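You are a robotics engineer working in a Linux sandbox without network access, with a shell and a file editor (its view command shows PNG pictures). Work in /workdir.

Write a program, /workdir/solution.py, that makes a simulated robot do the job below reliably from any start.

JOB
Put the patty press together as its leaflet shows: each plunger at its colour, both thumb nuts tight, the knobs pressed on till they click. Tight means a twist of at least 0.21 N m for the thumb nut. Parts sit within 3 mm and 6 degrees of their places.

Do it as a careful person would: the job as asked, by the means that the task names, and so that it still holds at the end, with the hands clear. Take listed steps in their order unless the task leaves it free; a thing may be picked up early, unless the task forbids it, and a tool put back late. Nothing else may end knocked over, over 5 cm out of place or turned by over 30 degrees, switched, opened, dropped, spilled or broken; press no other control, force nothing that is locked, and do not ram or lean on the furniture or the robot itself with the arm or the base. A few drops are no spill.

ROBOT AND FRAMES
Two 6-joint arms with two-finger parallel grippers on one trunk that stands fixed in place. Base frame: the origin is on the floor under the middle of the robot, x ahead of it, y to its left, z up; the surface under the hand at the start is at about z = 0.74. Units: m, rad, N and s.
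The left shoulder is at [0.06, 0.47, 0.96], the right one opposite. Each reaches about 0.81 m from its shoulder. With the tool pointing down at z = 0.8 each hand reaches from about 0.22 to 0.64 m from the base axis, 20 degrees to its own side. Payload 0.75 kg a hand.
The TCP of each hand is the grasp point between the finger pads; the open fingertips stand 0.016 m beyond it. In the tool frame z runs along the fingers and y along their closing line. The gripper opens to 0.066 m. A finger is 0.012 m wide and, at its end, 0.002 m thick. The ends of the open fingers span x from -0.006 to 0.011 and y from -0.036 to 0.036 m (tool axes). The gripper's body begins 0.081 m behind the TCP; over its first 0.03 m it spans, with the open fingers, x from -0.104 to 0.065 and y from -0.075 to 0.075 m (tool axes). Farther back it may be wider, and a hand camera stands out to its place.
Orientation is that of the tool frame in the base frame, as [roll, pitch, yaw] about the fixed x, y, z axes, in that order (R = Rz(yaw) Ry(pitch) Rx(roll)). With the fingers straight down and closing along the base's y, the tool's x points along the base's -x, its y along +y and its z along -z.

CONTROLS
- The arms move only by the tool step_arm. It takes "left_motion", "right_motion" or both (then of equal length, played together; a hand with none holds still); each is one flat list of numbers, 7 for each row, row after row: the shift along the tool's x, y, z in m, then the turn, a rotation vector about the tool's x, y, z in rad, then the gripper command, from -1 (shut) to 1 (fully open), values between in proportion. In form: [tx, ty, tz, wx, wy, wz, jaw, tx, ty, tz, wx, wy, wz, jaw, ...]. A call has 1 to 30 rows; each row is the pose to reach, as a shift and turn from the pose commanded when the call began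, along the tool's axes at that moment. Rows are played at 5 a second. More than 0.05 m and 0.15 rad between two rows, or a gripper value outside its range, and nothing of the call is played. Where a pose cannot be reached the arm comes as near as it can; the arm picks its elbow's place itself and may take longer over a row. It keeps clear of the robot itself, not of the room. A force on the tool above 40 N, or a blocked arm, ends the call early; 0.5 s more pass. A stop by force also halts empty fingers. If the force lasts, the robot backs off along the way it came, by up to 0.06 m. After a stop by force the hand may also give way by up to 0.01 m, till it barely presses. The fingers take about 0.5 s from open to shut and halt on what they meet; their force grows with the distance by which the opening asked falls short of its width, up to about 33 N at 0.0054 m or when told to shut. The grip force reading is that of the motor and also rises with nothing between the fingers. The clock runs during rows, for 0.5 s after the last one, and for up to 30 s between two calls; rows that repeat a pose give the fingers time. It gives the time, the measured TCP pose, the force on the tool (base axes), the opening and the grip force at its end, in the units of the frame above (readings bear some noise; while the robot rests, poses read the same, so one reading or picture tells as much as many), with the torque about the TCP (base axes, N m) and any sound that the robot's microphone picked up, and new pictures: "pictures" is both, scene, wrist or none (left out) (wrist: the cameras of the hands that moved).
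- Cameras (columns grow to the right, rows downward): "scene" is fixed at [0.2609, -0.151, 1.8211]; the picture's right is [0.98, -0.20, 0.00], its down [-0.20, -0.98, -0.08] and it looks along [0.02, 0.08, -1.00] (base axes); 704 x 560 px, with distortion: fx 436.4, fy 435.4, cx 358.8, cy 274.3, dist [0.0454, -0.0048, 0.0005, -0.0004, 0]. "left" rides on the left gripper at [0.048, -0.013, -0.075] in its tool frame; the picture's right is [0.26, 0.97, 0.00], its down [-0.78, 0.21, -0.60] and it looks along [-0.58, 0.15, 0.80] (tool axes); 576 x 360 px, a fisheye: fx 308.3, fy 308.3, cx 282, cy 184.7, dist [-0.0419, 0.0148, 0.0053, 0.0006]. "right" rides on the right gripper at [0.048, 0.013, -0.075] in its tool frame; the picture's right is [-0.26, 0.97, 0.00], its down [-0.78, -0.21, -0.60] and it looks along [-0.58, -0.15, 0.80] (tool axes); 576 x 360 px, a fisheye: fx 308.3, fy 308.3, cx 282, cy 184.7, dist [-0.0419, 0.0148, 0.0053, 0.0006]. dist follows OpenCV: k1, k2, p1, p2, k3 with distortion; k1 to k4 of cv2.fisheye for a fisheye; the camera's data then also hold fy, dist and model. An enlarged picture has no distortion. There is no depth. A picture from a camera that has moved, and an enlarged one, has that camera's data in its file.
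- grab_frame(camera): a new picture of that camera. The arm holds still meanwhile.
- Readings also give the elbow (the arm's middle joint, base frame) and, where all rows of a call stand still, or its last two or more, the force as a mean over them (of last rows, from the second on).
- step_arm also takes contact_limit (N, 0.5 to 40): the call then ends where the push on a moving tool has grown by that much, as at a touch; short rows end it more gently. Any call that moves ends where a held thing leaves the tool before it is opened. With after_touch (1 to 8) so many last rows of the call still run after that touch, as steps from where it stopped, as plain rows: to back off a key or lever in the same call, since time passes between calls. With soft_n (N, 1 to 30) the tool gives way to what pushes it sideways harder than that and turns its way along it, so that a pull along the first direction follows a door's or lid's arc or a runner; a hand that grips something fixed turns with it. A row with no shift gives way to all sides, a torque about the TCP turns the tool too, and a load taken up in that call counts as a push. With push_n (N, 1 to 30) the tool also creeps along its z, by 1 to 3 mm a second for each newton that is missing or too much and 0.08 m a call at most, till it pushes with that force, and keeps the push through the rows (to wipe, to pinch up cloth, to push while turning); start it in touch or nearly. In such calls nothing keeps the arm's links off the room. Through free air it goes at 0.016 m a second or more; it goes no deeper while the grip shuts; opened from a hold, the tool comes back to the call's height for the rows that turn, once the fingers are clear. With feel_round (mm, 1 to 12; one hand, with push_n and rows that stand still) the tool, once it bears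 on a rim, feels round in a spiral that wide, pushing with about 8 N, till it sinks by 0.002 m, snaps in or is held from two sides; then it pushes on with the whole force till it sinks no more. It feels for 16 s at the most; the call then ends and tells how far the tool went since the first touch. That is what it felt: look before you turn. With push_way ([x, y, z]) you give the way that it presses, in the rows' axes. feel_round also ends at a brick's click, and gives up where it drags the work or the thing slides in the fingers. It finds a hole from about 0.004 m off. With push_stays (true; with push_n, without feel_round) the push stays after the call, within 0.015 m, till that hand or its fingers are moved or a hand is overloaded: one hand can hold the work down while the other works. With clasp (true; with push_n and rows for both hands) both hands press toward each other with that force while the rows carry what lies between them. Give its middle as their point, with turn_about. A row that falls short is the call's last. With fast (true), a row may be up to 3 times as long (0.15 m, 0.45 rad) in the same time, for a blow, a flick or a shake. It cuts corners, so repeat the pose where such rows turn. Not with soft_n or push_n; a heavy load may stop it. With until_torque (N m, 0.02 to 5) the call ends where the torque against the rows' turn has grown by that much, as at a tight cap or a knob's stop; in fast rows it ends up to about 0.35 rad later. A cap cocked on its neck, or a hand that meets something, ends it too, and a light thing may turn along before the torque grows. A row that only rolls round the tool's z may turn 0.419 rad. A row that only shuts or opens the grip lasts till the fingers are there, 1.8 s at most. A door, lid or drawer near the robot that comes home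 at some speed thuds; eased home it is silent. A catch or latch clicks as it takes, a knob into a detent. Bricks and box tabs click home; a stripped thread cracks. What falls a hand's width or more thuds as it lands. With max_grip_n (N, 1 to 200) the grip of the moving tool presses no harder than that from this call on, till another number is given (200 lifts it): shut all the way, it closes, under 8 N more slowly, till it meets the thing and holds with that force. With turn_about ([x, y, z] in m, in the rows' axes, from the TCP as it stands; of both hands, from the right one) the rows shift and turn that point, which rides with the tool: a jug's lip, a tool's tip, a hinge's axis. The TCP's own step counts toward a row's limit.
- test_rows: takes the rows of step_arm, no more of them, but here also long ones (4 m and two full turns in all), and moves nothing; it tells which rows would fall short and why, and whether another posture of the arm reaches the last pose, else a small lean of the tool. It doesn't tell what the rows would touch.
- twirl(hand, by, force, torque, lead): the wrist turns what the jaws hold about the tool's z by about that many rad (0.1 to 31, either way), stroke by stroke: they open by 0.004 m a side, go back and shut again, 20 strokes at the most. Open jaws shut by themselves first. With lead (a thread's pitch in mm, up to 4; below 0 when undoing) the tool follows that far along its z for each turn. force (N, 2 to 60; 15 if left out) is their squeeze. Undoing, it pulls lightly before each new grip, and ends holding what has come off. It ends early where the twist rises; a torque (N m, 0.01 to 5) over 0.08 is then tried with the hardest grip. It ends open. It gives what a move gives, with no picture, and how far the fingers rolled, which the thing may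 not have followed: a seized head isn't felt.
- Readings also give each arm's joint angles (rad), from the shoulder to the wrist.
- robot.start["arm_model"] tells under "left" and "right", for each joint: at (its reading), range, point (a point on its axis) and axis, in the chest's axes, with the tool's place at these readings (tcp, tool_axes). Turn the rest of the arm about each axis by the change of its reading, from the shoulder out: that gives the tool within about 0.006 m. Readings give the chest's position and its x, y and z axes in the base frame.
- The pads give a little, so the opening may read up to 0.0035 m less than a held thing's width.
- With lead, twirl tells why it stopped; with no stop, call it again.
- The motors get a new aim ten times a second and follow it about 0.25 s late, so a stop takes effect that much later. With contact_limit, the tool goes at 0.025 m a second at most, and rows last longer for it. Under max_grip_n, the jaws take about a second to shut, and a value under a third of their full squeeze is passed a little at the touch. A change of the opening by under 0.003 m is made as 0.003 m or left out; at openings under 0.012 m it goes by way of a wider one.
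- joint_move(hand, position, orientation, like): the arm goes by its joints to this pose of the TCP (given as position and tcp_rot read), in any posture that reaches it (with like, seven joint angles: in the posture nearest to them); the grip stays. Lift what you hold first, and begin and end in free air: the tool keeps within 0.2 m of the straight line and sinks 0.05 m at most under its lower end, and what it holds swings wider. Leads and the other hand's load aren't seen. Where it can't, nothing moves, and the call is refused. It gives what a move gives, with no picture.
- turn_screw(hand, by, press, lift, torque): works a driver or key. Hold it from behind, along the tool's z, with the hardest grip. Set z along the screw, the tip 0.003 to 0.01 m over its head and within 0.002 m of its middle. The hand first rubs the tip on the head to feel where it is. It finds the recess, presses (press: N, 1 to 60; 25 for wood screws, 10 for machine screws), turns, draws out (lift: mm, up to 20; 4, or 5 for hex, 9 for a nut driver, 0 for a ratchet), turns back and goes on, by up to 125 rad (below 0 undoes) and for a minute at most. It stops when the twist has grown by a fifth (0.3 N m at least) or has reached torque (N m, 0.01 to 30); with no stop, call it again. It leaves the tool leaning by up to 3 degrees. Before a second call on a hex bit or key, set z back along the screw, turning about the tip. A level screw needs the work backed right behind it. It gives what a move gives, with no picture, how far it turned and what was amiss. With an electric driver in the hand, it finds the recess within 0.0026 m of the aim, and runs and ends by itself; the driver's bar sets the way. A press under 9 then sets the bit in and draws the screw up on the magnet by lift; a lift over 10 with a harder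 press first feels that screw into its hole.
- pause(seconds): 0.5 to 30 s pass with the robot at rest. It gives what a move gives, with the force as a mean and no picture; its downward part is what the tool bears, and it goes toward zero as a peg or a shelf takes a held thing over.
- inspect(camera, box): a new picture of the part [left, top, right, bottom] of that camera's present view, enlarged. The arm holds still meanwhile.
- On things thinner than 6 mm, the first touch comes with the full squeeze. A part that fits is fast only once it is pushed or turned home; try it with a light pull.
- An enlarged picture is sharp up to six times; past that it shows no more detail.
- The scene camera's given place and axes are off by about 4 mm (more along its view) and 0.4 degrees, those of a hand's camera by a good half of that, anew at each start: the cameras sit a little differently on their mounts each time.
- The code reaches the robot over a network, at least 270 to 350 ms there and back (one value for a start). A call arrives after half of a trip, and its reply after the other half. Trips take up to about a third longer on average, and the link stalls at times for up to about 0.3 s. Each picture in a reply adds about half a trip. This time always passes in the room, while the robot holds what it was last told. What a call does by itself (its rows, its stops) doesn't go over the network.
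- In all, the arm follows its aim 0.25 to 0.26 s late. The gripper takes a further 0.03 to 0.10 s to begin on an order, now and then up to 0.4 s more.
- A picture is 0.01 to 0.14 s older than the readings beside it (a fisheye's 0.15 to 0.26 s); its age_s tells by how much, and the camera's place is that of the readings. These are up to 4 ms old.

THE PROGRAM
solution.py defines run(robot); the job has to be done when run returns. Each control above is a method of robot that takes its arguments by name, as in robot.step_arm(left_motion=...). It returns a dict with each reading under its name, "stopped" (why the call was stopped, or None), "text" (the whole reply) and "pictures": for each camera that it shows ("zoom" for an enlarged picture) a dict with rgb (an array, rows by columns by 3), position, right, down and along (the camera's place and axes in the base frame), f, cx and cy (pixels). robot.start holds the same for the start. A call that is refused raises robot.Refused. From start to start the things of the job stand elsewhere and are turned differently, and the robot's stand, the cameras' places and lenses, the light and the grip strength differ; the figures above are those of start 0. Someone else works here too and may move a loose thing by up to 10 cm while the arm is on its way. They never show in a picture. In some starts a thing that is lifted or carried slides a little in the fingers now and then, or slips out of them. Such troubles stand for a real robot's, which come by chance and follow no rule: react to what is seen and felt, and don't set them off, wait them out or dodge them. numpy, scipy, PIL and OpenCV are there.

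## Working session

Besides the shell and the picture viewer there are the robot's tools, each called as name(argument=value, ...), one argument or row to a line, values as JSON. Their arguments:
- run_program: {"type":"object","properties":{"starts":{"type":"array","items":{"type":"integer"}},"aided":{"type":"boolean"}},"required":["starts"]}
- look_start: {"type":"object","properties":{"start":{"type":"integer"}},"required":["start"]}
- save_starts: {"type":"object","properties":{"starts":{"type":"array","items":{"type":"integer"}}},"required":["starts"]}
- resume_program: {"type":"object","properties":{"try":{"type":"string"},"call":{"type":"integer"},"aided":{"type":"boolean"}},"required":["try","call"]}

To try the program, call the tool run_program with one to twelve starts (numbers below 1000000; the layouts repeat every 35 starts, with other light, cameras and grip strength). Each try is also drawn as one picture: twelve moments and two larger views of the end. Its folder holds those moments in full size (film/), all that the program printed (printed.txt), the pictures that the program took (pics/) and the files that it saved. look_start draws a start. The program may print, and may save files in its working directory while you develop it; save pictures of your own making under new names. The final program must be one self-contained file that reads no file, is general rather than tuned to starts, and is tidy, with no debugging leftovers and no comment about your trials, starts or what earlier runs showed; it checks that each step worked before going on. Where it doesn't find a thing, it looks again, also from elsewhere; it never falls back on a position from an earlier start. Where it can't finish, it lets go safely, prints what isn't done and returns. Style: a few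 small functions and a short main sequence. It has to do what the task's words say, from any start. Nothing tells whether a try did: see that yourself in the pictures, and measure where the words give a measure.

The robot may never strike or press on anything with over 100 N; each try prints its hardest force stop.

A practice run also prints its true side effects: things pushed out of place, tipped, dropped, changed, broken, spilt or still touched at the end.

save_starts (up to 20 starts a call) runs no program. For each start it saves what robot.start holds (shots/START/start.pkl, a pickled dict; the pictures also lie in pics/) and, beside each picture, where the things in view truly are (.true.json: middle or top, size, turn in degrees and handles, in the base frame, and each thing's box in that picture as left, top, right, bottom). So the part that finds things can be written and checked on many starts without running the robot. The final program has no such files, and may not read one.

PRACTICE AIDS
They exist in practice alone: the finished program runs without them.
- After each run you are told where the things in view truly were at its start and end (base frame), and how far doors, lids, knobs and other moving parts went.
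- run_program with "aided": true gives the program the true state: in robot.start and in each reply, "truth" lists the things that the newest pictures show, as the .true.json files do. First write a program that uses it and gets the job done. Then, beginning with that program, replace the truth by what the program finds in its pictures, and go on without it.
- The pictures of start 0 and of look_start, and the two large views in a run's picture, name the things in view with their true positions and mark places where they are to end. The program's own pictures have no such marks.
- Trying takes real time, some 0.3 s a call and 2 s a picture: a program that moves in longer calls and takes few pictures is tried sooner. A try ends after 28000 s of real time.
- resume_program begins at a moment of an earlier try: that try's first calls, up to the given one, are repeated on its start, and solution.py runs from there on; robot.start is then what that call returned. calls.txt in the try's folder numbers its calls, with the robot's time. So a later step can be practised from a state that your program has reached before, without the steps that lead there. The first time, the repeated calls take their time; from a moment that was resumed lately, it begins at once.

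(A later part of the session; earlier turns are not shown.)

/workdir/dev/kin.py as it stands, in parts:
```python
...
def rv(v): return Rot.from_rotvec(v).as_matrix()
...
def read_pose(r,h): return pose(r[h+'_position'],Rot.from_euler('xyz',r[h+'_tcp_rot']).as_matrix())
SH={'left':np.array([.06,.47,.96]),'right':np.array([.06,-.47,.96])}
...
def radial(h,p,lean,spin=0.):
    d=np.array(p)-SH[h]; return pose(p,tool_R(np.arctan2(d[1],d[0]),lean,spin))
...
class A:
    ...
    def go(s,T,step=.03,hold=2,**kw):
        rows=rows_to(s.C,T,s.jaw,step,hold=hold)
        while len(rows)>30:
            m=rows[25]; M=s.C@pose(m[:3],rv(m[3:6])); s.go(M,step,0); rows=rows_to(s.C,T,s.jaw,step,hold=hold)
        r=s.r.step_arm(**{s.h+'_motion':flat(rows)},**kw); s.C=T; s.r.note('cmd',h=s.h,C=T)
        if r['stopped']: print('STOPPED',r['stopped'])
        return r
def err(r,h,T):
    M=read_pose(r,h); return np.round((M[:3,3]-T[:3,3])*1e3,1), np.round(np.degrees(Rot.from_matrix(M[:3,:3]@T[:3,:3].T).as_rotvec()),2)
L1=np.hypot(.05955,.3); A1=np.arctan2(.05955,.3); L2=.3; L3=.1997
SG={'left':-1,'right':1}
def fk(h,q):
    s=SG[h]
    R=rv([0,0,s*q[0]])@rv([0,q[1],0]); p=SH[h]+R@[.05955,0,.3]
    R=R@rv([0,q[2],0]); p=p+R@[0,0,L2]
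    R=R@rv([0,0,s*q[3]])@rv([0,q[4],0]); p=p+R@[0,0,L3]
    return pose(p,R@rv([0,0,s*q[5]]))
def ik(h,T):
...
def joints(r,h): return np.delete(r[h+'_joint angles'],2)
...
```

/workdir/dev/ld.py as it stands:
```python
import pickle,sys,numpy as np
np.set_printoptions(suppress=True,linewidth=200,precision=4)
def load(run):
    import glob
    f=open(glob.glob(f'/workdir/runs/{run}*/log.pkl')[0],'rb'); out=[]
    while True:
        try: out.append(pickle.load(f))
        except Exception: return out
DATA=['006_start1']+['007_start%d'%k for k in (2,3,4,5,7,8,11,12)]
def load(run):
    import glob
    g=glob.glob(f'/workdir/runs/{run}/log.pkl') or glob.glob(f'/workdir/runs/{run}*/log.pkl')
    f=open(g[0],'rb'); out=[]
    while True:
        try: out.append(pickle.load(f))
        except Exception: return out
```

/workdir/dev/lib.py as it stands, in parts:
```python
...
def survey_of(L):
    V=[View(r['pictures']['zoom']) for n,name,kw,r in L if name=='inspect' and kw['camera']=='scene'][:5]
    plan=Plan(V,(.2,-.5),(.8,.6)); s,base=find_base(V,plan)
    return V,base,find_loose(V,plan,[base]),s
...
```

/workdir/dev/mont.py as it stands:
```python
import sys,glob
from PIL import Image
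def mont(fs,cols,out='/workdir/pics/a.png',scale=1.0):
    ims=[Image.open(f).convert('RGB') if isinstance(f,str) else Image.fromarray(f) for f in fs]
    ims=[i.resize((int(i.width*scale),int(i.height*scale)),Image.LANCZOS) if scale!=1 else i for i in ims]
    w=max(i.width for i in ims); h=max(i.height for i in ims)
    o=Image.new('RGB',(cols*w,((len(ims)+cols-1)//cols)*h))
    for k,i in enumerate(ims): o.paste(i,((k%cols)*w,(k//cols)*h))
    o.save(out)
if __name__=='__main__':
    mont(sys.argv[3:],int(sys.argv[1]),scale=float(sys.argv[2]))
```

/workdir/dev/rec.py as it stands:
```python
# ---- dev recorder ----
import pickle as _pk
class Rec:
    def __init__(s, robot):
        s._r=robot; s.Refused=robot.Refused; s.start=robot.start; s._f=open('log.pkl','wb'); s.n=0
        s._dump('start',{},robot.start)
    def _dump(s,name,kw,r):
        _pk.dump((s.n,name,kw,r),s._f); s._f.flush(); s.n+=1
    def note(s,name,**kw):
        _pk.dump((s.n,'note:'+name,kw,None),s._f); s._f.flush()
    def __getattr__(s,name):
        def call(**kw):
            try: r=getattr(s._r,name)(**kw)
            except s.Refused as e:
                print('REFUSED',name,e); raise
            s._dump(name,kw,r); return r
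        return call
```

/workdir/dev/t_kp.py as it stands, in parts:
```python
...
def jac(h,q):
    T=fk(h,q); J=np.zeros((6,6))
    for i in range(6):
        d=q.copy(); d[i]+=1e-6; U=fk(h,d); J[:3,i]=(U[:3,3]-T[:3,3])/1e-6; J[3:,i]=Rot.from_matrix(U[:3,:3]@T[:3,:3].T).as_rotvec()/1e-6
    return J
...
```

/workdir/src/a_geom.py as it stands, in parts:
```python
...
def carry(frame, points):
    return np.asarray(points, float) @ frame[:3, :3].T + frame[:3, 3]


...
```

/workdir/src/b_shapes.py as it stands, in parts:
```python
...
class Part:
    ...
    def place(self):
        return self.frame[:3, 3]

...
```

```bash
cd /workdir/dev && cat > t_id.py <<'EOF'
from ld import *
from kin import *
rows=[]
for run in ('008_start0','008_start1','008_start2'):
    L=load(run); rs=[]
    for n,name,kw,r in L:
        if r is not None: rs.append(r)
        if name=='note:id':
            h=kw['h']; q0=kw['q0']; a,b=rs[-2:]
            az=SG[h]*q0[0]; Z=rv([0,0,-az])
            T=fk(h,q0); ea=Z@(read_pose(a,h)[:3,3]-T[:3,3]); eb=Z@(read_pose(b,h)[:3,3]-T[:3,3]); ej=Z@(fk(h,joints(b,h))[:3,3]-T[:3,3])
            rows.append((run,h,q0,kw['sg'],joints(a,h)-q0,joints(b,h)-q0,ea,eb,ej,kw['k']))
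for r in rows[:30]: print(r[2][1].round(2),r[3],(r[4]*1e3).round(0),((r[5]-r[4])*1e3).round(0),(r[6]*1e3).round(1),((r[7]-r[6])*1e3).round(1),((r[8]-r[7])*1e3).round(1))
import pickle; pickle.dump(rows,open('id.pkl','wb'))
EOF
python t_id.py
```

```text
-0.14 [ 1  1  1 -1 -1 -1] [-3.  8.  1. -0.  0.  7.] [0. 0. 1. 0. 0. 0.] [-0.3 -1.1 -2.7] [-0.2  0.1 -0.3] [-0.3  0.  -0. ]
-0.14 [-1 -1 -1  1  1  1] [ 9. 20. 16. -5. -2.  0.] [ 0. -1.  0.  0.  0.  0.] [ -5.    1.4 -10.6] [ 0.2 -0.   0.4] [-0.3  0.2  0.2]
-0.14 [-1 -1 -1  1  1  1] [ 9. 17. 20. -0. -2. -2.] [ 0.  0. -2.  0.  0.  0.] [ -6.2   2.3 -10.4] [ 0.3 -0.1  0.4] [0.2 0.3 0. ]
-0.14 [ 1  1  1 -1 -1 -1] [-7. 10. -5.  3.  5.  3.] [2. 2. 0. 0. 0. 0.] [ 0.2 -0.9 -2. ] [-0.2  0.  -0.3] [ 0.4 -0.1  0. ]
-0.14 [1 1 1 1 1 1] [-3.  3.  2. -0. -2.  0.] [0. 0. 2. 0. 0. 0.] [-0.5 -1.1 -1.6] [-0.3  0.1 -0.3] [-0.1  0.  -0.2]
-0.14 [-1 -1 -1 -1 -1 -1] [ 5. 20. 11.  2.  5. -2.] [ 0.  0. -2.  0.  0.  0.] [-4.5  2.1 -9. ] [ 0.5 -0.1  0.4] [-0.2 -0.2  0.2]
0.32 [ 1  1 -1  1  1 -1] [-4.  4. 20.  0. -5.  1.] [0. 0. 0. 0. 0. 0.] [-5.4 -1.7 -7.6] [0.3 0.2 0.2] [ 0.1 -0.3  0.1]
0.32 [-1 -1  1 -1 -1  1] [  4.  30.   6.   2.  -5. -10.] [0. 0. 0. 0. 0. 0.] [ -2.3   2.2 -14.8] [-0.2 -0.2  0.1] [0.6 0.1 0.1]
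0.32 [-1  1  1 -1  1  1] [ 4.  4. 10. -2.  1. -1.] [-1.  2.  0.  0.  0.  0.] [-3.1  1.3 -4.6] [-0.1 -0.1 -0.2] [-0.1 -0.4 -0.5]
0.32 [ 1 -1 -1  1 -1 -1] [-3. 30. 17. -5.  2.  6.] [ 0. -1. -2.  0.  0.  0.] [ -6.5  -2.  -17.3] [0.3 0.  0.9] [ 0.2 -0.4 -0.2]
0.32 [ 1 -1 -1  1 -1  1] [-8. 32. 11. -2.  4. -5.] [ 2.  0. -1.  0.  0.  0.] [ -5.5  -3.5 -16.9] [0.3 0.3 0.5] [ 0.2  0.3 -0.1]
0.32 [-1  1  1 -1  1 -1] [ 4.  4.  6.  0. -8.  1.] [-1.  0.  0.  0.  2.  0.] [-0.4  1.6 -3.5] [-0.3 -0.2 -0.4] [-0.  -0.2  0.6]
0.69 [-1 -1 -1 -1 -1 -1] [ 6. 43.  9. -0.  6.  2.] [ 0. -1. -2.  0.  0.  0.] [ -5.3   3.5 -28. ] [ 0.5 -0.4  0.8] [0.1 0.2 0.6]
0.69 [1 1 1 1 1 1] [-6.  8.  2. -0. -1. -2.] [2. 0. 2. 0. 0. 0.] [-0.8 -3.1 -5.7] [ 0.1 -0.1 -0.8] [-0.4  0.8  0.6]
0.69 [-1 -1 -1  1  1  1] [ 6. 38. 18. -2. -3. -2.] [-2.  0.  0.  0. -2.  0.] [ -5.3   2.4 -27.8] [ 0.2 -0.1  0.6] [ 0.1 -0.5 -0.4]
0.69 [ 1  1  1 -1 -1 -1] [-6. 10.  2.  2.  6.  5.] [ 2.  0.  0.  0.  0. -2.] [-1.9 -2.9 -6.1] [-0.2  0.1 -0.5] [-0.1  0.7 -0.1]
0.69 [-1  1  1 -1 -1  1] [  4.   8.   0.   3.   2. -10.] [0. 2. 2. 0. 0. 1.] [-1.3  3.2 -5.8] [-0.2 -0.2 -0.5] [ 0.2 -0.2 -0.2]
0.69 [ 1 -1 -1  1  1 -1] [-4. 42.  7. -3.  4.  5.] [ 0.  0. -1.  0.  0.  0.] [ -4.2  -3.8 -26.4] [0.2 0.1 0.7] [-0.1  0.7 -0.5]
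0.89 [ 1  1 -1  1  1  1] [-4. 17.  5. -7.  5. -2.] [0. 2. 0. 0. 0. 0.] [ -2.9  -4.4 -14.7] [0.1 0.3 0.1] [ 0.1  0.1 -0.3]
0.89 [-1 -1  1 -1 -1 -1] [ 3. 47.  3.  2.  1.  3.] [0. 0. 0. 0. 0. 0.] [ -3.2   2.4 -32.8] [-0.1 -0.3  0.8] [ 0.3  0.1 -0.2]
0.89 [ 1  1  1 -1  1 -1] [-5.  3. 22. -2. -7.  2.] [0. 0. 0. 0. 0. 0.] [ -2.7  -3.6 -10.1] [-0.1  0.2 -0.4] [-0.  -0.3  0.5]
0.89 [-1 -1 -1  1 -1  1] [  7.  35.  35.  -5. -11.  -5.] [0. 0. 0. 0. 0. 0.] [ -6.3   3.  -36. ] [0.  0.  1.1] [ 0.1  0.5 -0.6]
0.89 [ 1  1  1  1 -1 -1] [-7. 14. 14.  0.  1.  3.] [ 2.  2. -2.  0.  0.  0.] [ -3.2  -4.4 -15. ] [0.2 0.2 0. ] [-0.1  0.8 -0.3]
0.89 [-1 -1 -1 -1  1  1] [ 5. 40. 24.  2. -4. -5.] [ 0. -2. -2.  0.  0.  0.] [ -5.6   3.2 -34.9] [ 0.2 -0.1  1. ] [0.3 0.4 0.8]
0.91 [-1 -1  1  1 -1  1] [ 7. 34. 24. -3. -6. -0.] [-2. -1.  0.  0.  0.  0.] [ -3.4   3.3 -32.1] [-0.1 -0.2  0.4] [-0.1 -0.5  0.1]
0.91 [ 1  1 -1 -1  1 -1] [-5.  5. 29.  3. -6.  5.] [0. 2. 0. 0. 0. 0.] [ -3.6  -3.7 -15.3] [0.2 0.2 0. ] [-0.   0.3 -0.6]
0.91 [ 1 -1  1  1 -1 -1] [-4. 40. 12. -2.  3.  3.] [ 0. -2.  0.  0.  0.  0.] [ -3.2  -3.3 -32. ] [-0.   0.3  0.3] [-0.  -0.4  0.6]
0.91 [-1  1 -1 -1  1  1] [ 3.  7. 29.  5. -3. -9.] [-1.  0. -1.  0.  0.  0.] [ -4.    2.5 -15.5] [ 0.1 -0.1  0.1] [ 0.  -0.5 -0.4]
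0.91 [ 1  1  1 -1  1 -1] [-9. 14. 14.  7.  4. -2.] [2. 0. 0. 0. 0. 0.] [ -3.   -4.6 -15.3] [ 0.1  0.2 -0.1] [ 0.   0.4 -0.2]
0.91 [-1 -1 -1  1 -1  1] [ 5. 40. 19. -2.  4. -5.] [ 0. -2.  0.  0.  0.  0.] [ -4.9   3.2 -35.5] [ 0.3 -0.3  1.1] [ 0.  -0.2  0.3]
```

```bash
cd /workdir/dev && cat > t_id2.py <<'EOF'
from ld import *
from kin import *
from t_kp import jac
import pickle
rows=[]
for run in ('008_start0','008_start1','008_start2'):
    for n,name,kw,r in load(run):
        if name=='note:id': rows.append((run,kw['h'],kw['q0'],kw['sg'],kw['e'],kw['e2'],kw['k']))
def feats(h,q,sg):
    T=fk(h,q); w=T[:3,3]-L3*T[:3,2]-SH[h]; rw=np.hypot(*w[:2]); rad=np.r_[w[:2],0]/rw
    re=L1*np.sin(q[1]+A1); t=T[:3,2]@rad
    F=np.zeros((6,14))
    F[1,0]=re; F[1,1]=rw-re; F[1,2]=t; F[2,3]=rw-re; F[2,4]=t; F[4,5]=t
    for i in range(6): F[i,6+i]=-sg[i]
    F[1,12]=-sg[1]*rw; F[2,13]=-sg[2]*(rw-re)
    return F
def fit(rs,which):
    A=[];b=[]
    for run,h,q,sg,e,e2,k in rs:
        Z=np.kron(np.eye(2),rv([0,0,-SG[h]*q[0]])); W=np.diag([1,1,.5,.25,.25,.25])@Z@jac(h,q)
        A.append(W@feats(h,q,sg)); b.append(W@(e,e2)[which])
    A=np.concatenate(A);b=np.concatenate(b); x=np.linalg.lstsq(A,b,rcond=None)[0]
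    res=(b-A@x).reshape(-1,6)/[1,1,.5,.25,.25,.25]*1e3
    return x*1e3,res
for which in (0,1):
    x,res=fit(rows,which); print(x.round(1),res.std(0).round(2))
print(np.corrcoef(res.T).round(2))
for k in range(3): print('speed',k,res[[r[6]//2==k for r in rows]].std(0).round(2))
for run in ('008_start0','008_start1','008_start2'):
    for h in ('left','right'):
        x,res=fit([r for r in rows if r[0]==run and r[1]==h],0); print(run,h,x.round(1),res.std(0).round(2))
EOF
python t_id2.py
```

```text
[  45.8   40.6   -0.4   31.1   13.3   -0.1    4.5    1.6   44.3    1.4    1.     4.7   21.7 -132.8] [0.69 0.76 1.32 2.07 3.77 2.49]
[  45.9   39.9   -0.3   30.6   12.8    0.3    4.3    1.1   38.2    1.3    0.9    4.5   21.5 -114.3] [0.65 0.74 1.23 2.05 3.5  2.46]
[[ 1.   -0.04  0.31  0.02 -0.41  0.15]
 [-0.04  1.   -0.01  0.05  0.02  0.18]
 [ 0.31 -0.01  1.    0.02 -0.6  -0.02]
 [ 0.02  0.05  0.02  1.   -0.08 -0.1 ]
 [-0.41  0.02 -0.6  -0.08  1.   -0.07]
 [ 0.15  0.18 -0.02 -0.1  -0.07  1.  ]]
speed 0 [0.58 0.82 1.14 1.89 3.19 2.26]
speed 1 [0.71 0.7  1.22 2.09 3.19 2.08]
speed 2 [0.62 0.69 1.31 2.16 4.04 2.94]
008_start0 left [  52.2   37.8   -7.5   30.7   23.2   -3.9    5.2    1.8   60.3    1.7    2.2    3.7   21.3 -187.9] [0.64 0.74 1.11 2.   3.79 2.09]
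008_start0 right [  39.3   44.3    3.8   30.9   13.6    0.2    5.3    0.2   37.2    1.1    0.8    3.8   26.  -109.1] [0.76 0.63 1.38 2.08 3.34 2.38]
008_start1 left [  47.    39.5    0.5   31.9   10.2    3.9    4.1    3.6   43.2    1.7    0.3    5.3   17.5 -126.5] [0.72 0.62 1.21 1.83 4.08 2.16]
008_start1 right [  52.5   38.3   -2.    31.9   11.5   -2.8    4.5    5.4   43.9    1.4   -0.2    5.3   15.1 -134.5] [0.49 0.67 1.27 2.   3.33 2.49]
008_start2 left [ 54.7  37.3  -4.9  32.1  13.4  -1.2   4.1  -2.1  23.3   1.3   1.8   5.5  28.7 -60.9] [0.43 0.53 0.93 2.13 2.32 1.87]
008_start2 right [  29.1   46.2    7.7   28.8    7.7    3.4    3.8    1.7   55.9    1.     0.4    4.6   21.2 -174.4] [0.72 0.57 1.24 2.23 3.66 2.53]
```

```bash
cd /workdir && cat > dev/e5.py <<'EOF'
def run(robot):
    robot=Rec(robot)
    L=A(robot,'left'); L.jaw=-1.
    for p,lean in (([.66,.28,0],.45),([.52,.31,0],0.)):
        T=radial('left',[p[0],p[1],.9],lean); L.go(T,pictures='none')
        def at(d):
            U=T.copy(); U[:3,3]=np.array([p[0],p[1],0])+d; r=L.go(U,step=.008,pictures='none',hold=3)
            e=ik('left',read_pose(r,'left'))-ik('left',U)
            robot.note('push',q=ik('left',read_pose(r,'left')),e=e,F=np.r_[r['left_wrist_force'],r['left_wrist_torque']])
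            print(d,err(r,'left',U)[0],(e*1e3).round(0),r['left_wrist_force'],r['left_wrist_torque'])
        for z in (.80,.78,.77,.76,.75,.74,.73,.72,.71): at([0,0,z])
        for d in ([0,.01],[0,.02],[0,-.02],[.015,0],[-.015,0],[0,0]): at([*d,.72])
        for z in (.73,.75,.77,.8,.9): at([0,0,z])
EOF
cat dev/rec.py dev/kin.py dev/e5.py > solution.py
```

```text
(no output)
```

run_program(
  starts=[0],
  aided=true,
)

```text
start 0: the program ran to its end; ended at 94 s after 42 calls; force stops 1, the hardest at 43 N; side effects: none; picture: runs/009_start0/film.png
truly, at the start (base frame, m): ejector disc middle [0.317, 0.313, 0.747], turned 155.0 degrees; mould ring middle [0.311, 0.184, 0.761], turned -77.0 degrees; red plunger middle [0.441, -0.222, 0.792], turned -107.0 degrees; ejector disc middle [0.407, 0.289, 0.747], turned 10.0 degrees; mould ring middle [0.561, 0.201, 0.761], turned 62.0 degrees; yellow plunger middle [0.316, -0.254, 0.792], turned -123.0 degrees; ejector disc middle [0.681, 0.157, 0.747], turned 39.0 degrees; mould ring middle [0.412, 0.183, 0.761], turned 85.0 degrees; green plunger middle [0.655, -0.134, 0.792], turned -105.0 degrees; bridge bar middle [0.358, -0.029, 0.746], turned -94.0 degrees; spacer tube middle [0.625, 0.029, 0.767], turned -174.0 degrees; spacer tube middle [0.566, -0.005, 0.767], turned 176.0 degrees; red plunger knob middle [0.303, -0.328, 0.753], turned -73.0 degrees; yellow plunger knob middle [0.429, -0.333, 0.753], turned -121.0 degrees; green plunger knob middle [0.507, -0.304, 0.753], turned -120.0 degrees; thumb nut middle [0.291, 0.08, 0.747], turned -25.0 degrees
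truly, at the end (base frame, m): ejector disc middle [0.317, 0.313, 0.747], turned 155.0 degrees; mould ring middle [0.311, 0.184, 0.761], turned -77.0 degrees; red plunger middle [0.441, -0.222, 0.792], turned -107.0 degrees; ejector disc middle [0.407, 0.289, 0.747], turned 10.0 degrees; mould ring middle [0.561, 0.201, 0.761], turned 62.0 degrees; yellow plunger middle [0.316, -0.254, 0.792], turned -123.0 degrees; ejector disc middle [0.681, 0.157, 0.747], turned 39.0 degrees; mould ring middle [0.412, 0.183, 0.761], turned 85.0 degrees; green plunger middle [0.655, -0.134, 0.792], turned -105.0 degrees; bridge bar middle [0.358, -0.029, 0.746], turned -94.0 degrees; spacer tube middle [0.625, 0.029, 0.767], turned -174.0 degrees; spacer tube middle [0.566, -0.005, 0.767], turned 176.0 degrees; red plunger knob middle [0.303, -0.328, 0.753], turned -73.0 degrees; yellow plunger knob middle [0.429, -0.333, 0.753], turned -121.0 degrees; green plunger knob middle [0.507, -0.304, 0.753], turned -120.0 degrees; thumb nut middle [0.291, 0.08, 0.747], turned -25.0 degrees
] [ 2.5 -5.  31.7] [  7. -57.   0.  -5.  45.   9.] [-3.7, 0.5, 0.4] [-0.07, -0.07, 0.03]
[0, 0, 0.75] [-0.6 -3.8 17.5] [  7. -27. -15.  -4.  54.   8.] [3.4, -1.7, -4.5] [-0.02, -0.1, 0.03]
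[0, 0, 0.77] [ 0.8 -4.1 21.4] [  6. -30. -19.  -2.  53.   6.] [11.7, -3.4, -4.3] [-0.01, -0.1, 0.02]
[0, 0, 0.8] [-2.7 -2.9 15.9] [  6. -23. -17.  -2.  57.   5.] [3.2, -1.4, -4.9] [0.01, -0.07, 0.03]
[0, 0, 0.9] [-1.7 -2.9 14.4] [  6.  -0. -54.  -3.  73.   5.] [0.3, -0.7, -4.6] [0.02, -0.07, 0.07]
[0, 0, 0.8] [ 6.9 -2.1 37.5] [ -1. -57. -36.   1.  68.  -3.] [1.4, -0.9, 1.9] [-0.02, 0.11, -0.05]
[0, 0, 0.78] [ 6.9 -1.9 38. ] [ -1. -63. -28.   1.  65.  -3.] [1.6, 0.0, 2.6] [0.01, 0.11, 0.03]
[0, 0, 0.77] [ 6.8 -1.9 37.8] [ -1. -66. -23.   1.  62.  -3.] [1.9, -0.4, 3.3] [-0.01, 0.1, -0.02]
[0, 0, 0.76] [ 7.  -2.3 37.2] [ -1. -66. -20.   1.  60.  -3.] [1.6, 0.5, 2.4] [-0.01, 0.13, -0.09]
[0, 0, 0.75] [ 6.8 -2.2 36.9] [ -0. -67. -17.  -0.  60.  -2.] [0.8, -0.2, 2.6] [0.01, 0.11, 0.0]
[0, 0, 0.74] [ 7.2 -2.6 37.5] [  0. -69. -15.  -0.  60.  -1.] [0.1, 0.6, 2.6] [-0.02, 0.1, 0.01]
[0, 0, 0.73] [ 6.2 -2.1 34.7] [  0. -66. -10.  -1.  57.  -1.] [-3.4, 2.0, 1.5] [-0.02, 0.08, 0.0]
[0, 0, 0.72] [ 6.9 -2.5 36.6] [ -0. -72.  -6.   1.  55.  -2.] [-4.3, 1.5, 4.0] [-0.07, 0.02, -0.01]
[0, 0, 0.71] [ 7.2 -2.5 46.2] [ -0. -93.  -3.   1.  73.  -5.] [-14.9, 6.0, 20.5] [0.02, 0.03, 0.02]
[0, 0.01, 0.72] [  7.  -12.2  36.6] [ 19. -68. -15.   1.  52.   7.] [6.5, -2.9, 6.6] [0.03, 0.18, 0.04]
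[0, 0.02, 0.72] [  7.3 -21.9  36.7] [ 36. -62. -28.   7.  55.   9.] [7.4, -7.7, 4.2] [0.0, 0.13, 0.05]
[0, -0.02, 0.72] [ 7.4 10.8 36.5] [-23. -76.   5.  -9.  59.  -5.] [-8.9, 7.1, 6.9] [0.02, 0.04, -0.07]
[0.015, 0, 0.72] [ -1.5 -10.8  36.5] [ 21. -74.   3.   2.  66.   6.] [-13.1, 2.3, 8.2] [0.02, 0.11, 0.04]
[-0.015, 0, 0.72] [13.  -4.6 36.9] [  0. -68. -20.  -1.  46.  -5.] [10.8, -3.0, 1.7] [0.01, 0.13, -0.05]
[0, 0, 0.72] [-0.3 -5.  36.3] [ 10. -77.   6.   0.  67.   3.] [-15.0, 4.2, 9.9] [-0.01, 0.06, 0.03]
[0, 0, 0.73] [ 0.2 -3.6 26.8] [  7. -55.  -0.   1.  53.   0.] [-3.5, 1.0, -1.1] [-0.01, -0.09, 0.09]
[0, 0, 0.75] [-0.9 -3.  21.3] [  6. -39.  -9.   1.  55.  -0.] [1.5, -1.3, -4.7] [-0.07, -0.07, 0.02]
[0, 0, 0.77] [-2.  -2.5 20.2] [  6. -36. -10.  -1.  56.   1.] [-0.5, 1.1, -4.0] [-0.07, -0.04, 0.09]
[0, 0, 0.8] [-2.2 -2.3 19.8] [  6. -31. -17.  -1.  61.   1.] [-1.0, -0.6, -4.5] [-0.06, -0.07, 0.06]
[0, 0, 0.9] [-1.  -2.2 19.8] [  5. -12. -48.   1.  72.   1.] [-0.2, -0.1, -3.9] [-0.07, -0.08, 0.05]
```

```bash
cd /workdir && head -30 runs/009_start0/printed.txt
```

```text
[0, 0, 0.8] [ 0.8 -3.   4.3] [  4.   0. -17.  -1.  18.   1.] [-0.2, -0.3, 2.9] [0.07, 0.11, 0.04]
[0, 0, 0.78] [ 1.6 -3.2  5.7] [  4.  -1. -19.   3.  20.  -3.] [0.4, -0.3, 1.7] [0.06, 0.09, 0.0]
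[0, 0, 0.77] [ 0.1 -2.6  2.5] [  4.   2. -17.   1.  23.  -1.] [-6.2, 1.8, 3.5] [0.05, 0.14, 0.02]
[0, 0, 0.76] [ 0.4 -2.4  2.4] [  3.   3. -17.   2.  21.  -2.] [-4.1, 1.9, 2.2] [0.04, 0.1, -0.01]
[0, 0, 0.75] [ 1.  -2.7 11.2] [  3. -16. -11.   1.  27.  -2.] [-11.3, 2.9, 11.7] [0.09, 0.41, -0.03]
[0, 0, 0.74] [ 1.5 -2.7 20.7] [  3. -34.  -8.  -1.  42.   0.] [-24.4, 8.9, 24.5] [0.22, 0.73, -0.02]
STOPPED stopped in row 3 (left hand): the force on the tool passed its limit at 43 N (the readings are from after the stop); the commanded pose is now the measured one
[0, 0, 0.73] [ 5.2 -0.3 31.8] [ -1. -53.  -8.  -4.  50.  -2.] [-1.9, 1.4, 1.7] [-0.07, -0.09, -0.08]
[0, 0, 0.72] [ 5.1 -0.3 41.5] [ -1. -73.  -3.  -4.  67.  -1.] [-14.8, 5.3, 9.2] [0.08, 0.2, -0.03]
[0, 0, 0.71] [ 6.7 -0.7 50.8] [ -1. -91.   0.  -6.  77.   0.] [-20.9, 7.4, 20.6] [0.18, 0.65, -0.02]
[0, 0.01, 0.72] [  6.8 -10.5  41.2] [ 14. -62. -22.  -6.  63.   8.] [1.9, -1.3, 8.2] [0.08, 0.29, 0.05]
[0, 0.02, 0.72] [  6.5 -19.8  41.7] [ 26. -63. -17.   3.  43.   6.] [8.8, -5.5, 4.1] [0.0, 0.1, 0.01]
[0, -0.02, 0.72] [ 9.6 13.5 41.2] [-24. -76.   8.  -2.  52. -10.] [-14.2, 7.8, 8.4] [0.08, 0.14, -0.05]
[0.015, 0, 0.72] [  2.2 -10.5  41.5] [ 15. -74.   4.  -1.  54.   5.] [-16.9, 3.6, 9.1] [0.04, 0.12, 0.02]
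[-0.015, 0, 0.72] [13.3 -3.2 41.8] [ -2. -62. -20.   4.  38.  -7.] [12.8, -3.0, 2.1] [0.0, 0.03, -0.06]
[0, 0, 0.72] [ 3.  -5.  41.4] [  7. -79.  11.  -5.  52.   9.] [-16.3, 4.9, 10.6] [0.04, 0.08, 0.04]
[0, 0, 0.73] [ 2.5 -5.  31.7] [  7. -57.   0.  -5.  45.   9.] [-3.7, 0.5, 0.4] [-0.07, -0.07, 0.03]
[0, 0, 0.75] [-0.6 -3.8 17.5] [  7. -27. -15.  -4.  54.   8.] [3.4, -1.7, -4.5] [-0.02, -0.1, 0.03]
[0, 0, 0.77] [ 0.8 -4.1 21.4] [  6. -30. -19.  -2.  53.   6.] [11.7, -3.4, -4.3] [-0.01, -0.1, 0.02]
[0, 0, 0.8] [-2.7 -2.9 15.9] [  6. -23. -17.  -2.  57.   5.] [3.2, -1.4, -4.9] [0.01, -0.07, 0.03]
[0, 0, 0.9] [-1.7 -2.9 14.4] [  6.  -0. -54.  -3.  73.   5.] [0.3, -0.7, -4.6] [0.02, -0.07, 0.07]
[0, 0, 0.8] [ 6.9 -2.1 37.5] [ -1. -57. -36.   1.  68.  -3.] [1.4, -0.9, 1.9] [-0.02, 0.11, -0.05]
[0, 0, 0.78] [ 6.9 -1.9 38. ] [ -1. -63. -28.   1.  65.  -3.] [1.6, 0.0, 2.6] [0.01, 0.11, 0.03]
[0, 0, 0.77] [ 6.8 -1.9 37.8] [ -1. -66. -23.   1.  62.  -3.] [1.9, -0.4, 3.3] [-0.01, 0.1, -0.02]
[0, 0, 0.76] [ 7.  -2.3 37.2] [ -1. -66. -20.   1.  60.  -3.] [1.6, 0.5, 2.4] [-0.01, 0.13, -0.09]
[0, 0, 0.75] [ 6.8 -2.2 36.9] [ -0. -67. -17.  -0.  60.  -2.] [0.8, -0.2, 2.6] [0.01, 0.11, 0.0]
[0, 0, 0.74] [ 7.2 -2.6 37.5] [  0. -69. -15.  -0.  60.  -1.] [0.1, 0.6, 2.6] [-0.02, 0.1, 0.01]
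[0, 0, 0.73] [ 6.2 -2.1 34.7] [  0. -66. -10.  -1.  57.  -1.] [-3.4, 2.0, 1.5] [-0.02, 0.08, 0.0]
[0, 0, 0.72] [ 6.9 -2.5 36.6] [ -0. -72.  -6.   1.  55.  -2.] [-4.3, 1.5, 4.0] [-0.07, 0.02, -0.01]
[0, 0, 0.71] [ 7.2 -2.5 46.2] [ -0. -93.  -3.   1.  73.  -5.] [-14.9, 6.0, 20.5] [0.02, 0.03, 0.02]
```

```bash
cd /workdir
python dev/mont.py 2 1.3 runs/005_start0/pics/{038,040,043,053}_left.png
```

```text
(no output)
```

View /workdir/pics/a.png

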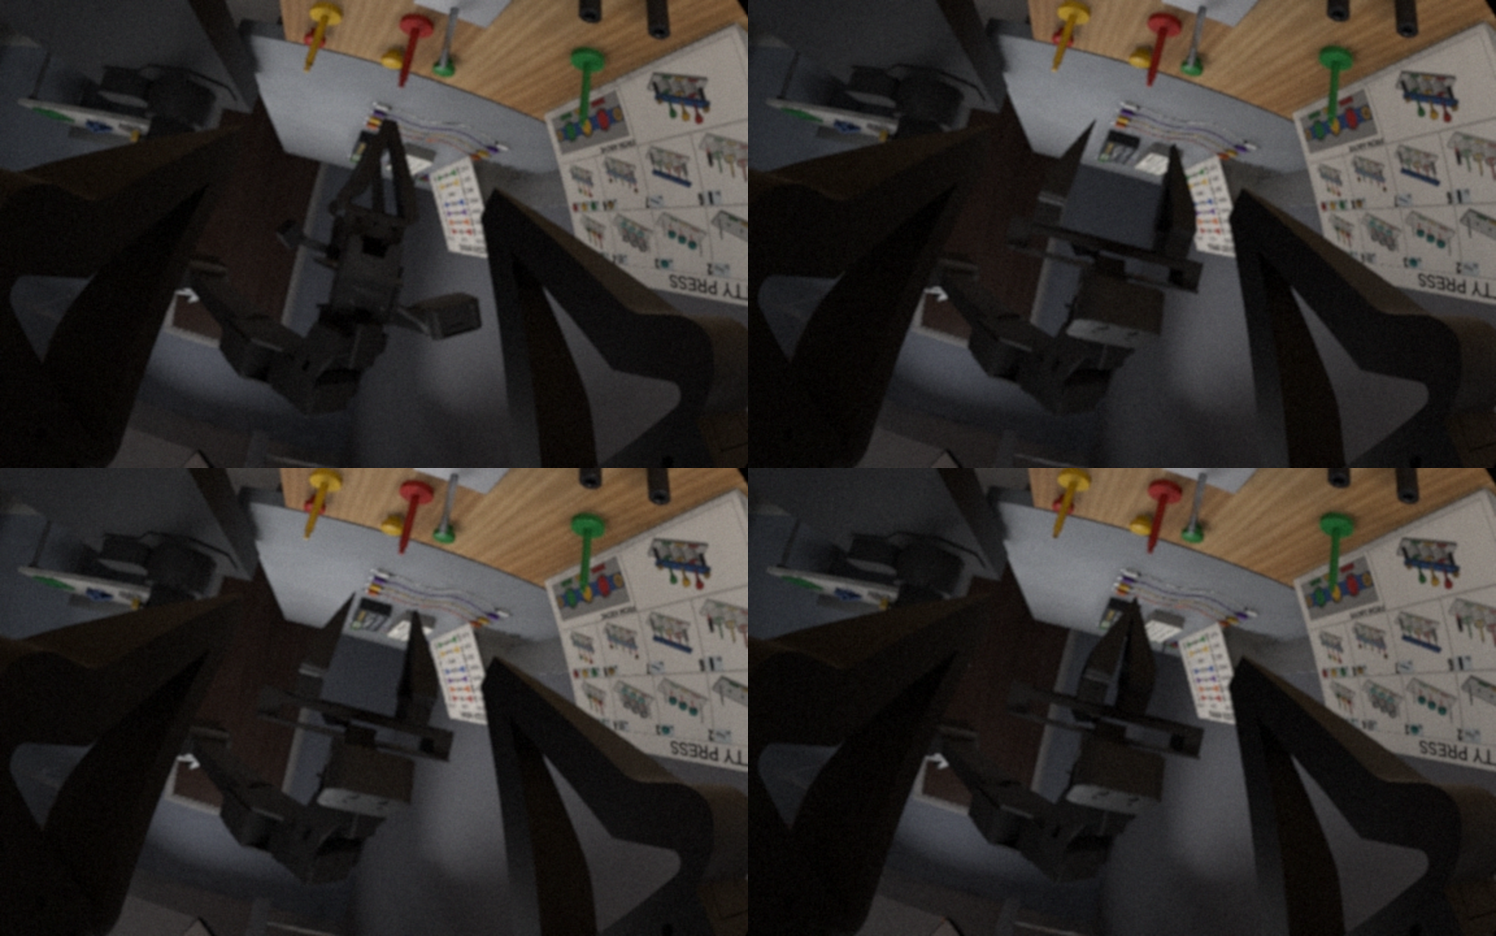

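```bash
cd /workdir/dev && cat > t_reach.py <<'EOF'
exec(open('lib.py').read())
import pickle,json
S={'L':np.array([.06,.47]),'R':np.array([.06,-.47])}
maps={}
for run in DATA:
    L=load(run); V,base,parts,s=survey_of(L); maps[run]=[(p.kind,p.tone,p.frame,p.labels) for p in parts+[base]]
    T=carry(base.frame,[(0,y*MM,0) for y in (118.5,66,0,-66,-118.5)])[:,:2]
    bar=[p for p in parts if p.kind=='bar'][0]
    print(run,base.place[:2].round(3),'bar',(bar.place-base.place)[:2].round(3),'L',norm(T-S['L'],axis=1).round(2),'R',norm(T-S['R'],axis=1).round(2))
    print('    ',' '.join(f"{p.kind[:2]}{p.tone[0] if p.tone in COLOURS else ''}:{norm(p.place[:2]-S['L']):.2f}/{norm(p.place[:2]-S['R']):.2f}" for p in parts))
pickle.dump(maps,open('maps.pkl','wb'))
for k in range(20):
    t=json.load(open(glob.glob(f'/workdir/shots/{k}/pics/*scene*.true.json')[0])); t=t if isinstance(t,list) else t['things']
    print(k,[x['centre'][:2] for x in t if 'bar' in x['name']],end='; ')
EOF
python t_reach.py
```

```text
006_start1 [ 0.471 -0.025] bar [-0.092  0.031] L [0.56 0.59 0.64 0.7  0.74] R [0.7  0.66 0.61 0.56 0.53]
     ba:0.56/0.57 di:0.53/0.80 di:0.48/0.90 di:0.66/1.01 ri:0.62/0.84 ri:0.44/0.75 ri:0.62/0.44 sp:0.76/0.64 sp:0.71/0.76 plr:0.81/0.48 ply:0.74/0.42 plg:0.87/0.61 knr:0.83/0.36 kny:0.90/0.45 kng:1.01/0.62 nu:0.43/0.64 nu:0.68/0.36
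007_start2 [ 0.513 -0.066] bar [-0.09   0.022] L [0.62 0.65 0.7  0.75 0.8 ] R [0.69 0.65 0.61 0.56 0.53]
     ba:0.63/0.56 di:0.63/0.83 di:0.48/0.84 di:0.35/0.80 ri:0.57/0.74 ri:0.72/0.75 ri:0.43/0.70 sp:0.81/0.66 sp:0.53/0.59 plr:0.86/0.48 ply:0.82/0.40 plg:0.89/0.61 knr:0.89/0.30 kny:0.90/0.38 kng:0.97/0.51 nu:0.59/0.52 nu:0.72/0.40
007_start3 [0.472 0.129] bar [-0.1  -0.06] L [0.47 0.5  0.54 0.58 0.62] R [0.83 0.78 0.73 0.67 0.63]
     ba:0.51/0.62 di:0.40/0.67 di:0.30/0.98 di:0.64/1.01 ri:0.64/0.83 ri:0.57/0.88 ri:0.33/0.90 sp:0.83/0.71 sp:0.55/0.94 plr:0.67/0.55 ply:0.70/0.43 plg:0.72/0.62 knr:0.71/0.35 kny:0.73/0.49 kng:0.85/0.63 nu:0.53/0.50 nu:0.33/0.76
007_start4 [ 0.569 -0.02 ] bar [-0.096  0.019] L [0.63 0.66 0.71 0.75 0.79] R [0.76 0.73 0.68 0.64 0.61]
     ba:0.63/0.62 di:0.45/0.70 di:0.41/0.88 di:0.59/0.98 ri:0.73/0.87 ri:0.61/0.90 ri:0.50/0.82 sp:0.62/0.53 plr:0.80/0.45 ply:0.72/0.43 plg:0.90/0.64 knr:0.95/0.48 kny:0.89/0.55 kng:1.03/0.62 nu:0.76/0.51 nu:0.56/0.60
007_start5 [ 0.475 -0.086] bar [-0.105 -0.   ] L [0.6  0.64 0.69 0.75 0.79] R [0.65 0.61 0.57 0.52 0.49]
     ba:0.64/0.49 di:0.48/0.71 di:0.39/0.80 di:0.50/0.81 ri:0.76/0.70 ri:0.58/0.73 ri:0.44/0.64 sp:0.70/0.82 sp:0.38/0.72 plr:0.82/0.41 ply:0.81/0.31 plg:0.90/0.53 knr:0.91/0.30 kny:0.89/0.38 kng:0.95/0.60 nu:0.67/0.40 nu:0.57/0.49
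007_start7 [0.519 0.083] bar [-0.108  0.053] L [0.53 0.56 0.6  0.65 0.68] R [0.81 0.77 0.72 0.67 0.63]
     ba:0.48/0.70 di:0.39/0.92 di:0.48/1.02 di:0.56/1.07 ri:0.63/0.97 ri:0.73/0.76 ri:0.25/0.94 sp:0.87/0.66 sp:0.51/0.57 plr:0.72/0.52 ply:0.60/0.51 plg:0.81/0.74 knr:0.74/0.40 kny:0.77/0.45 kng:0.80/0.60 nu:0.41/0.69 nu:0.67/0.42
007_start8 [ 0.519 -0.079] bar [-0.107  0.088] L [0.63 0.67 0.72 0.77 0.81] R [0.69 0.65 0.6  0.56 0.53]
     ba:0.58/0.59 di:0.79/0.70 di:0.63/0.84 di:0.59/0.91 ri:0.72/0.77 ri:0.42/0.74 ri:0.44/0.63 sp:0.86/0.61 sp:0.80/0.43 plr:0.85/0.49 ply:0.79/0.37 plg:0.94/0.49 knr:0.88/0.30 kny:0.89/0.37 kng:1.01/0.49 nu:0.69/0.43 nu:0.59/0.52
007_start11 [0.523 0.019] bar [-0.087  0.006] L [0.57 0.6  0.65 0.69 0.73] R [0.76 0.72 0.67 0.63 0.59]
     ba:0.58/0.62 di:0.65/0.92 di:0.44/0.93 di:0.66/1.05 ri:0.54/0.85 ri:0.74/0.77 ri:0.54/0.57 sp:0.80/0.70 sp:0.39/0.80 plr:0.79/0.48 ply:0.73/0.43 plg:0.86/0.56 knr:0.83/0.40 kny:0.90/0.52 kng:0.94/0.62 nu:0.62/0.49 nu:0.44/0.76
007_start12 [0.456 0.124] bar [-0.095  0.013] L [0.46 0.49 0.53 0.57 0.61] R [0.82 0.77 0.71 0.66 0.62]
     ba:0.45/0.68 di:0.31/0.75 di:0.26/0.85 di:0.42/0.97 ri:0.55/0.99 ri:0.53/1.07 ri:0.32/1.01 sp:0.59/0.79 sp:0.49/0.94 plr:0.68/0.55 ply:0.60/0.49 plg:0.70/0.72 knr:0.77/0.50 kny:0.72/0.44 kng:0.75/0.59 nu:0.48/0.57 nu:0.40/0.65
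0 [[0.358, -0.029]]; 1 [[0.378, 0.006]]; 2 [[0.431, -0.053]]; 3 [[0.371, 0.065]]; 4 [[0.474, -0.006]]; 5 [[0.365, -0.075]]; 6 [[0.365, -0.007]]; 7 [[0.412, 0.129]]; 8 [[0.414, 0.012]]; 9 [[0.378, -0.021]]; 10 [[0.385, 0.011]]; 11 [[0.433, 0.031]]; 12 [[0.375, 0.138]]; 13 [[0.384, 0.075]]; 14 [[0.41, 0.048]]; 15 [[0.386, 0.078]]; 16 [[0.361, 0.005]]; 17 [[0.374, -0.018]]; 18 [[0.384, 0.144]]; 19 [[0.37, -0.019]]; 
```

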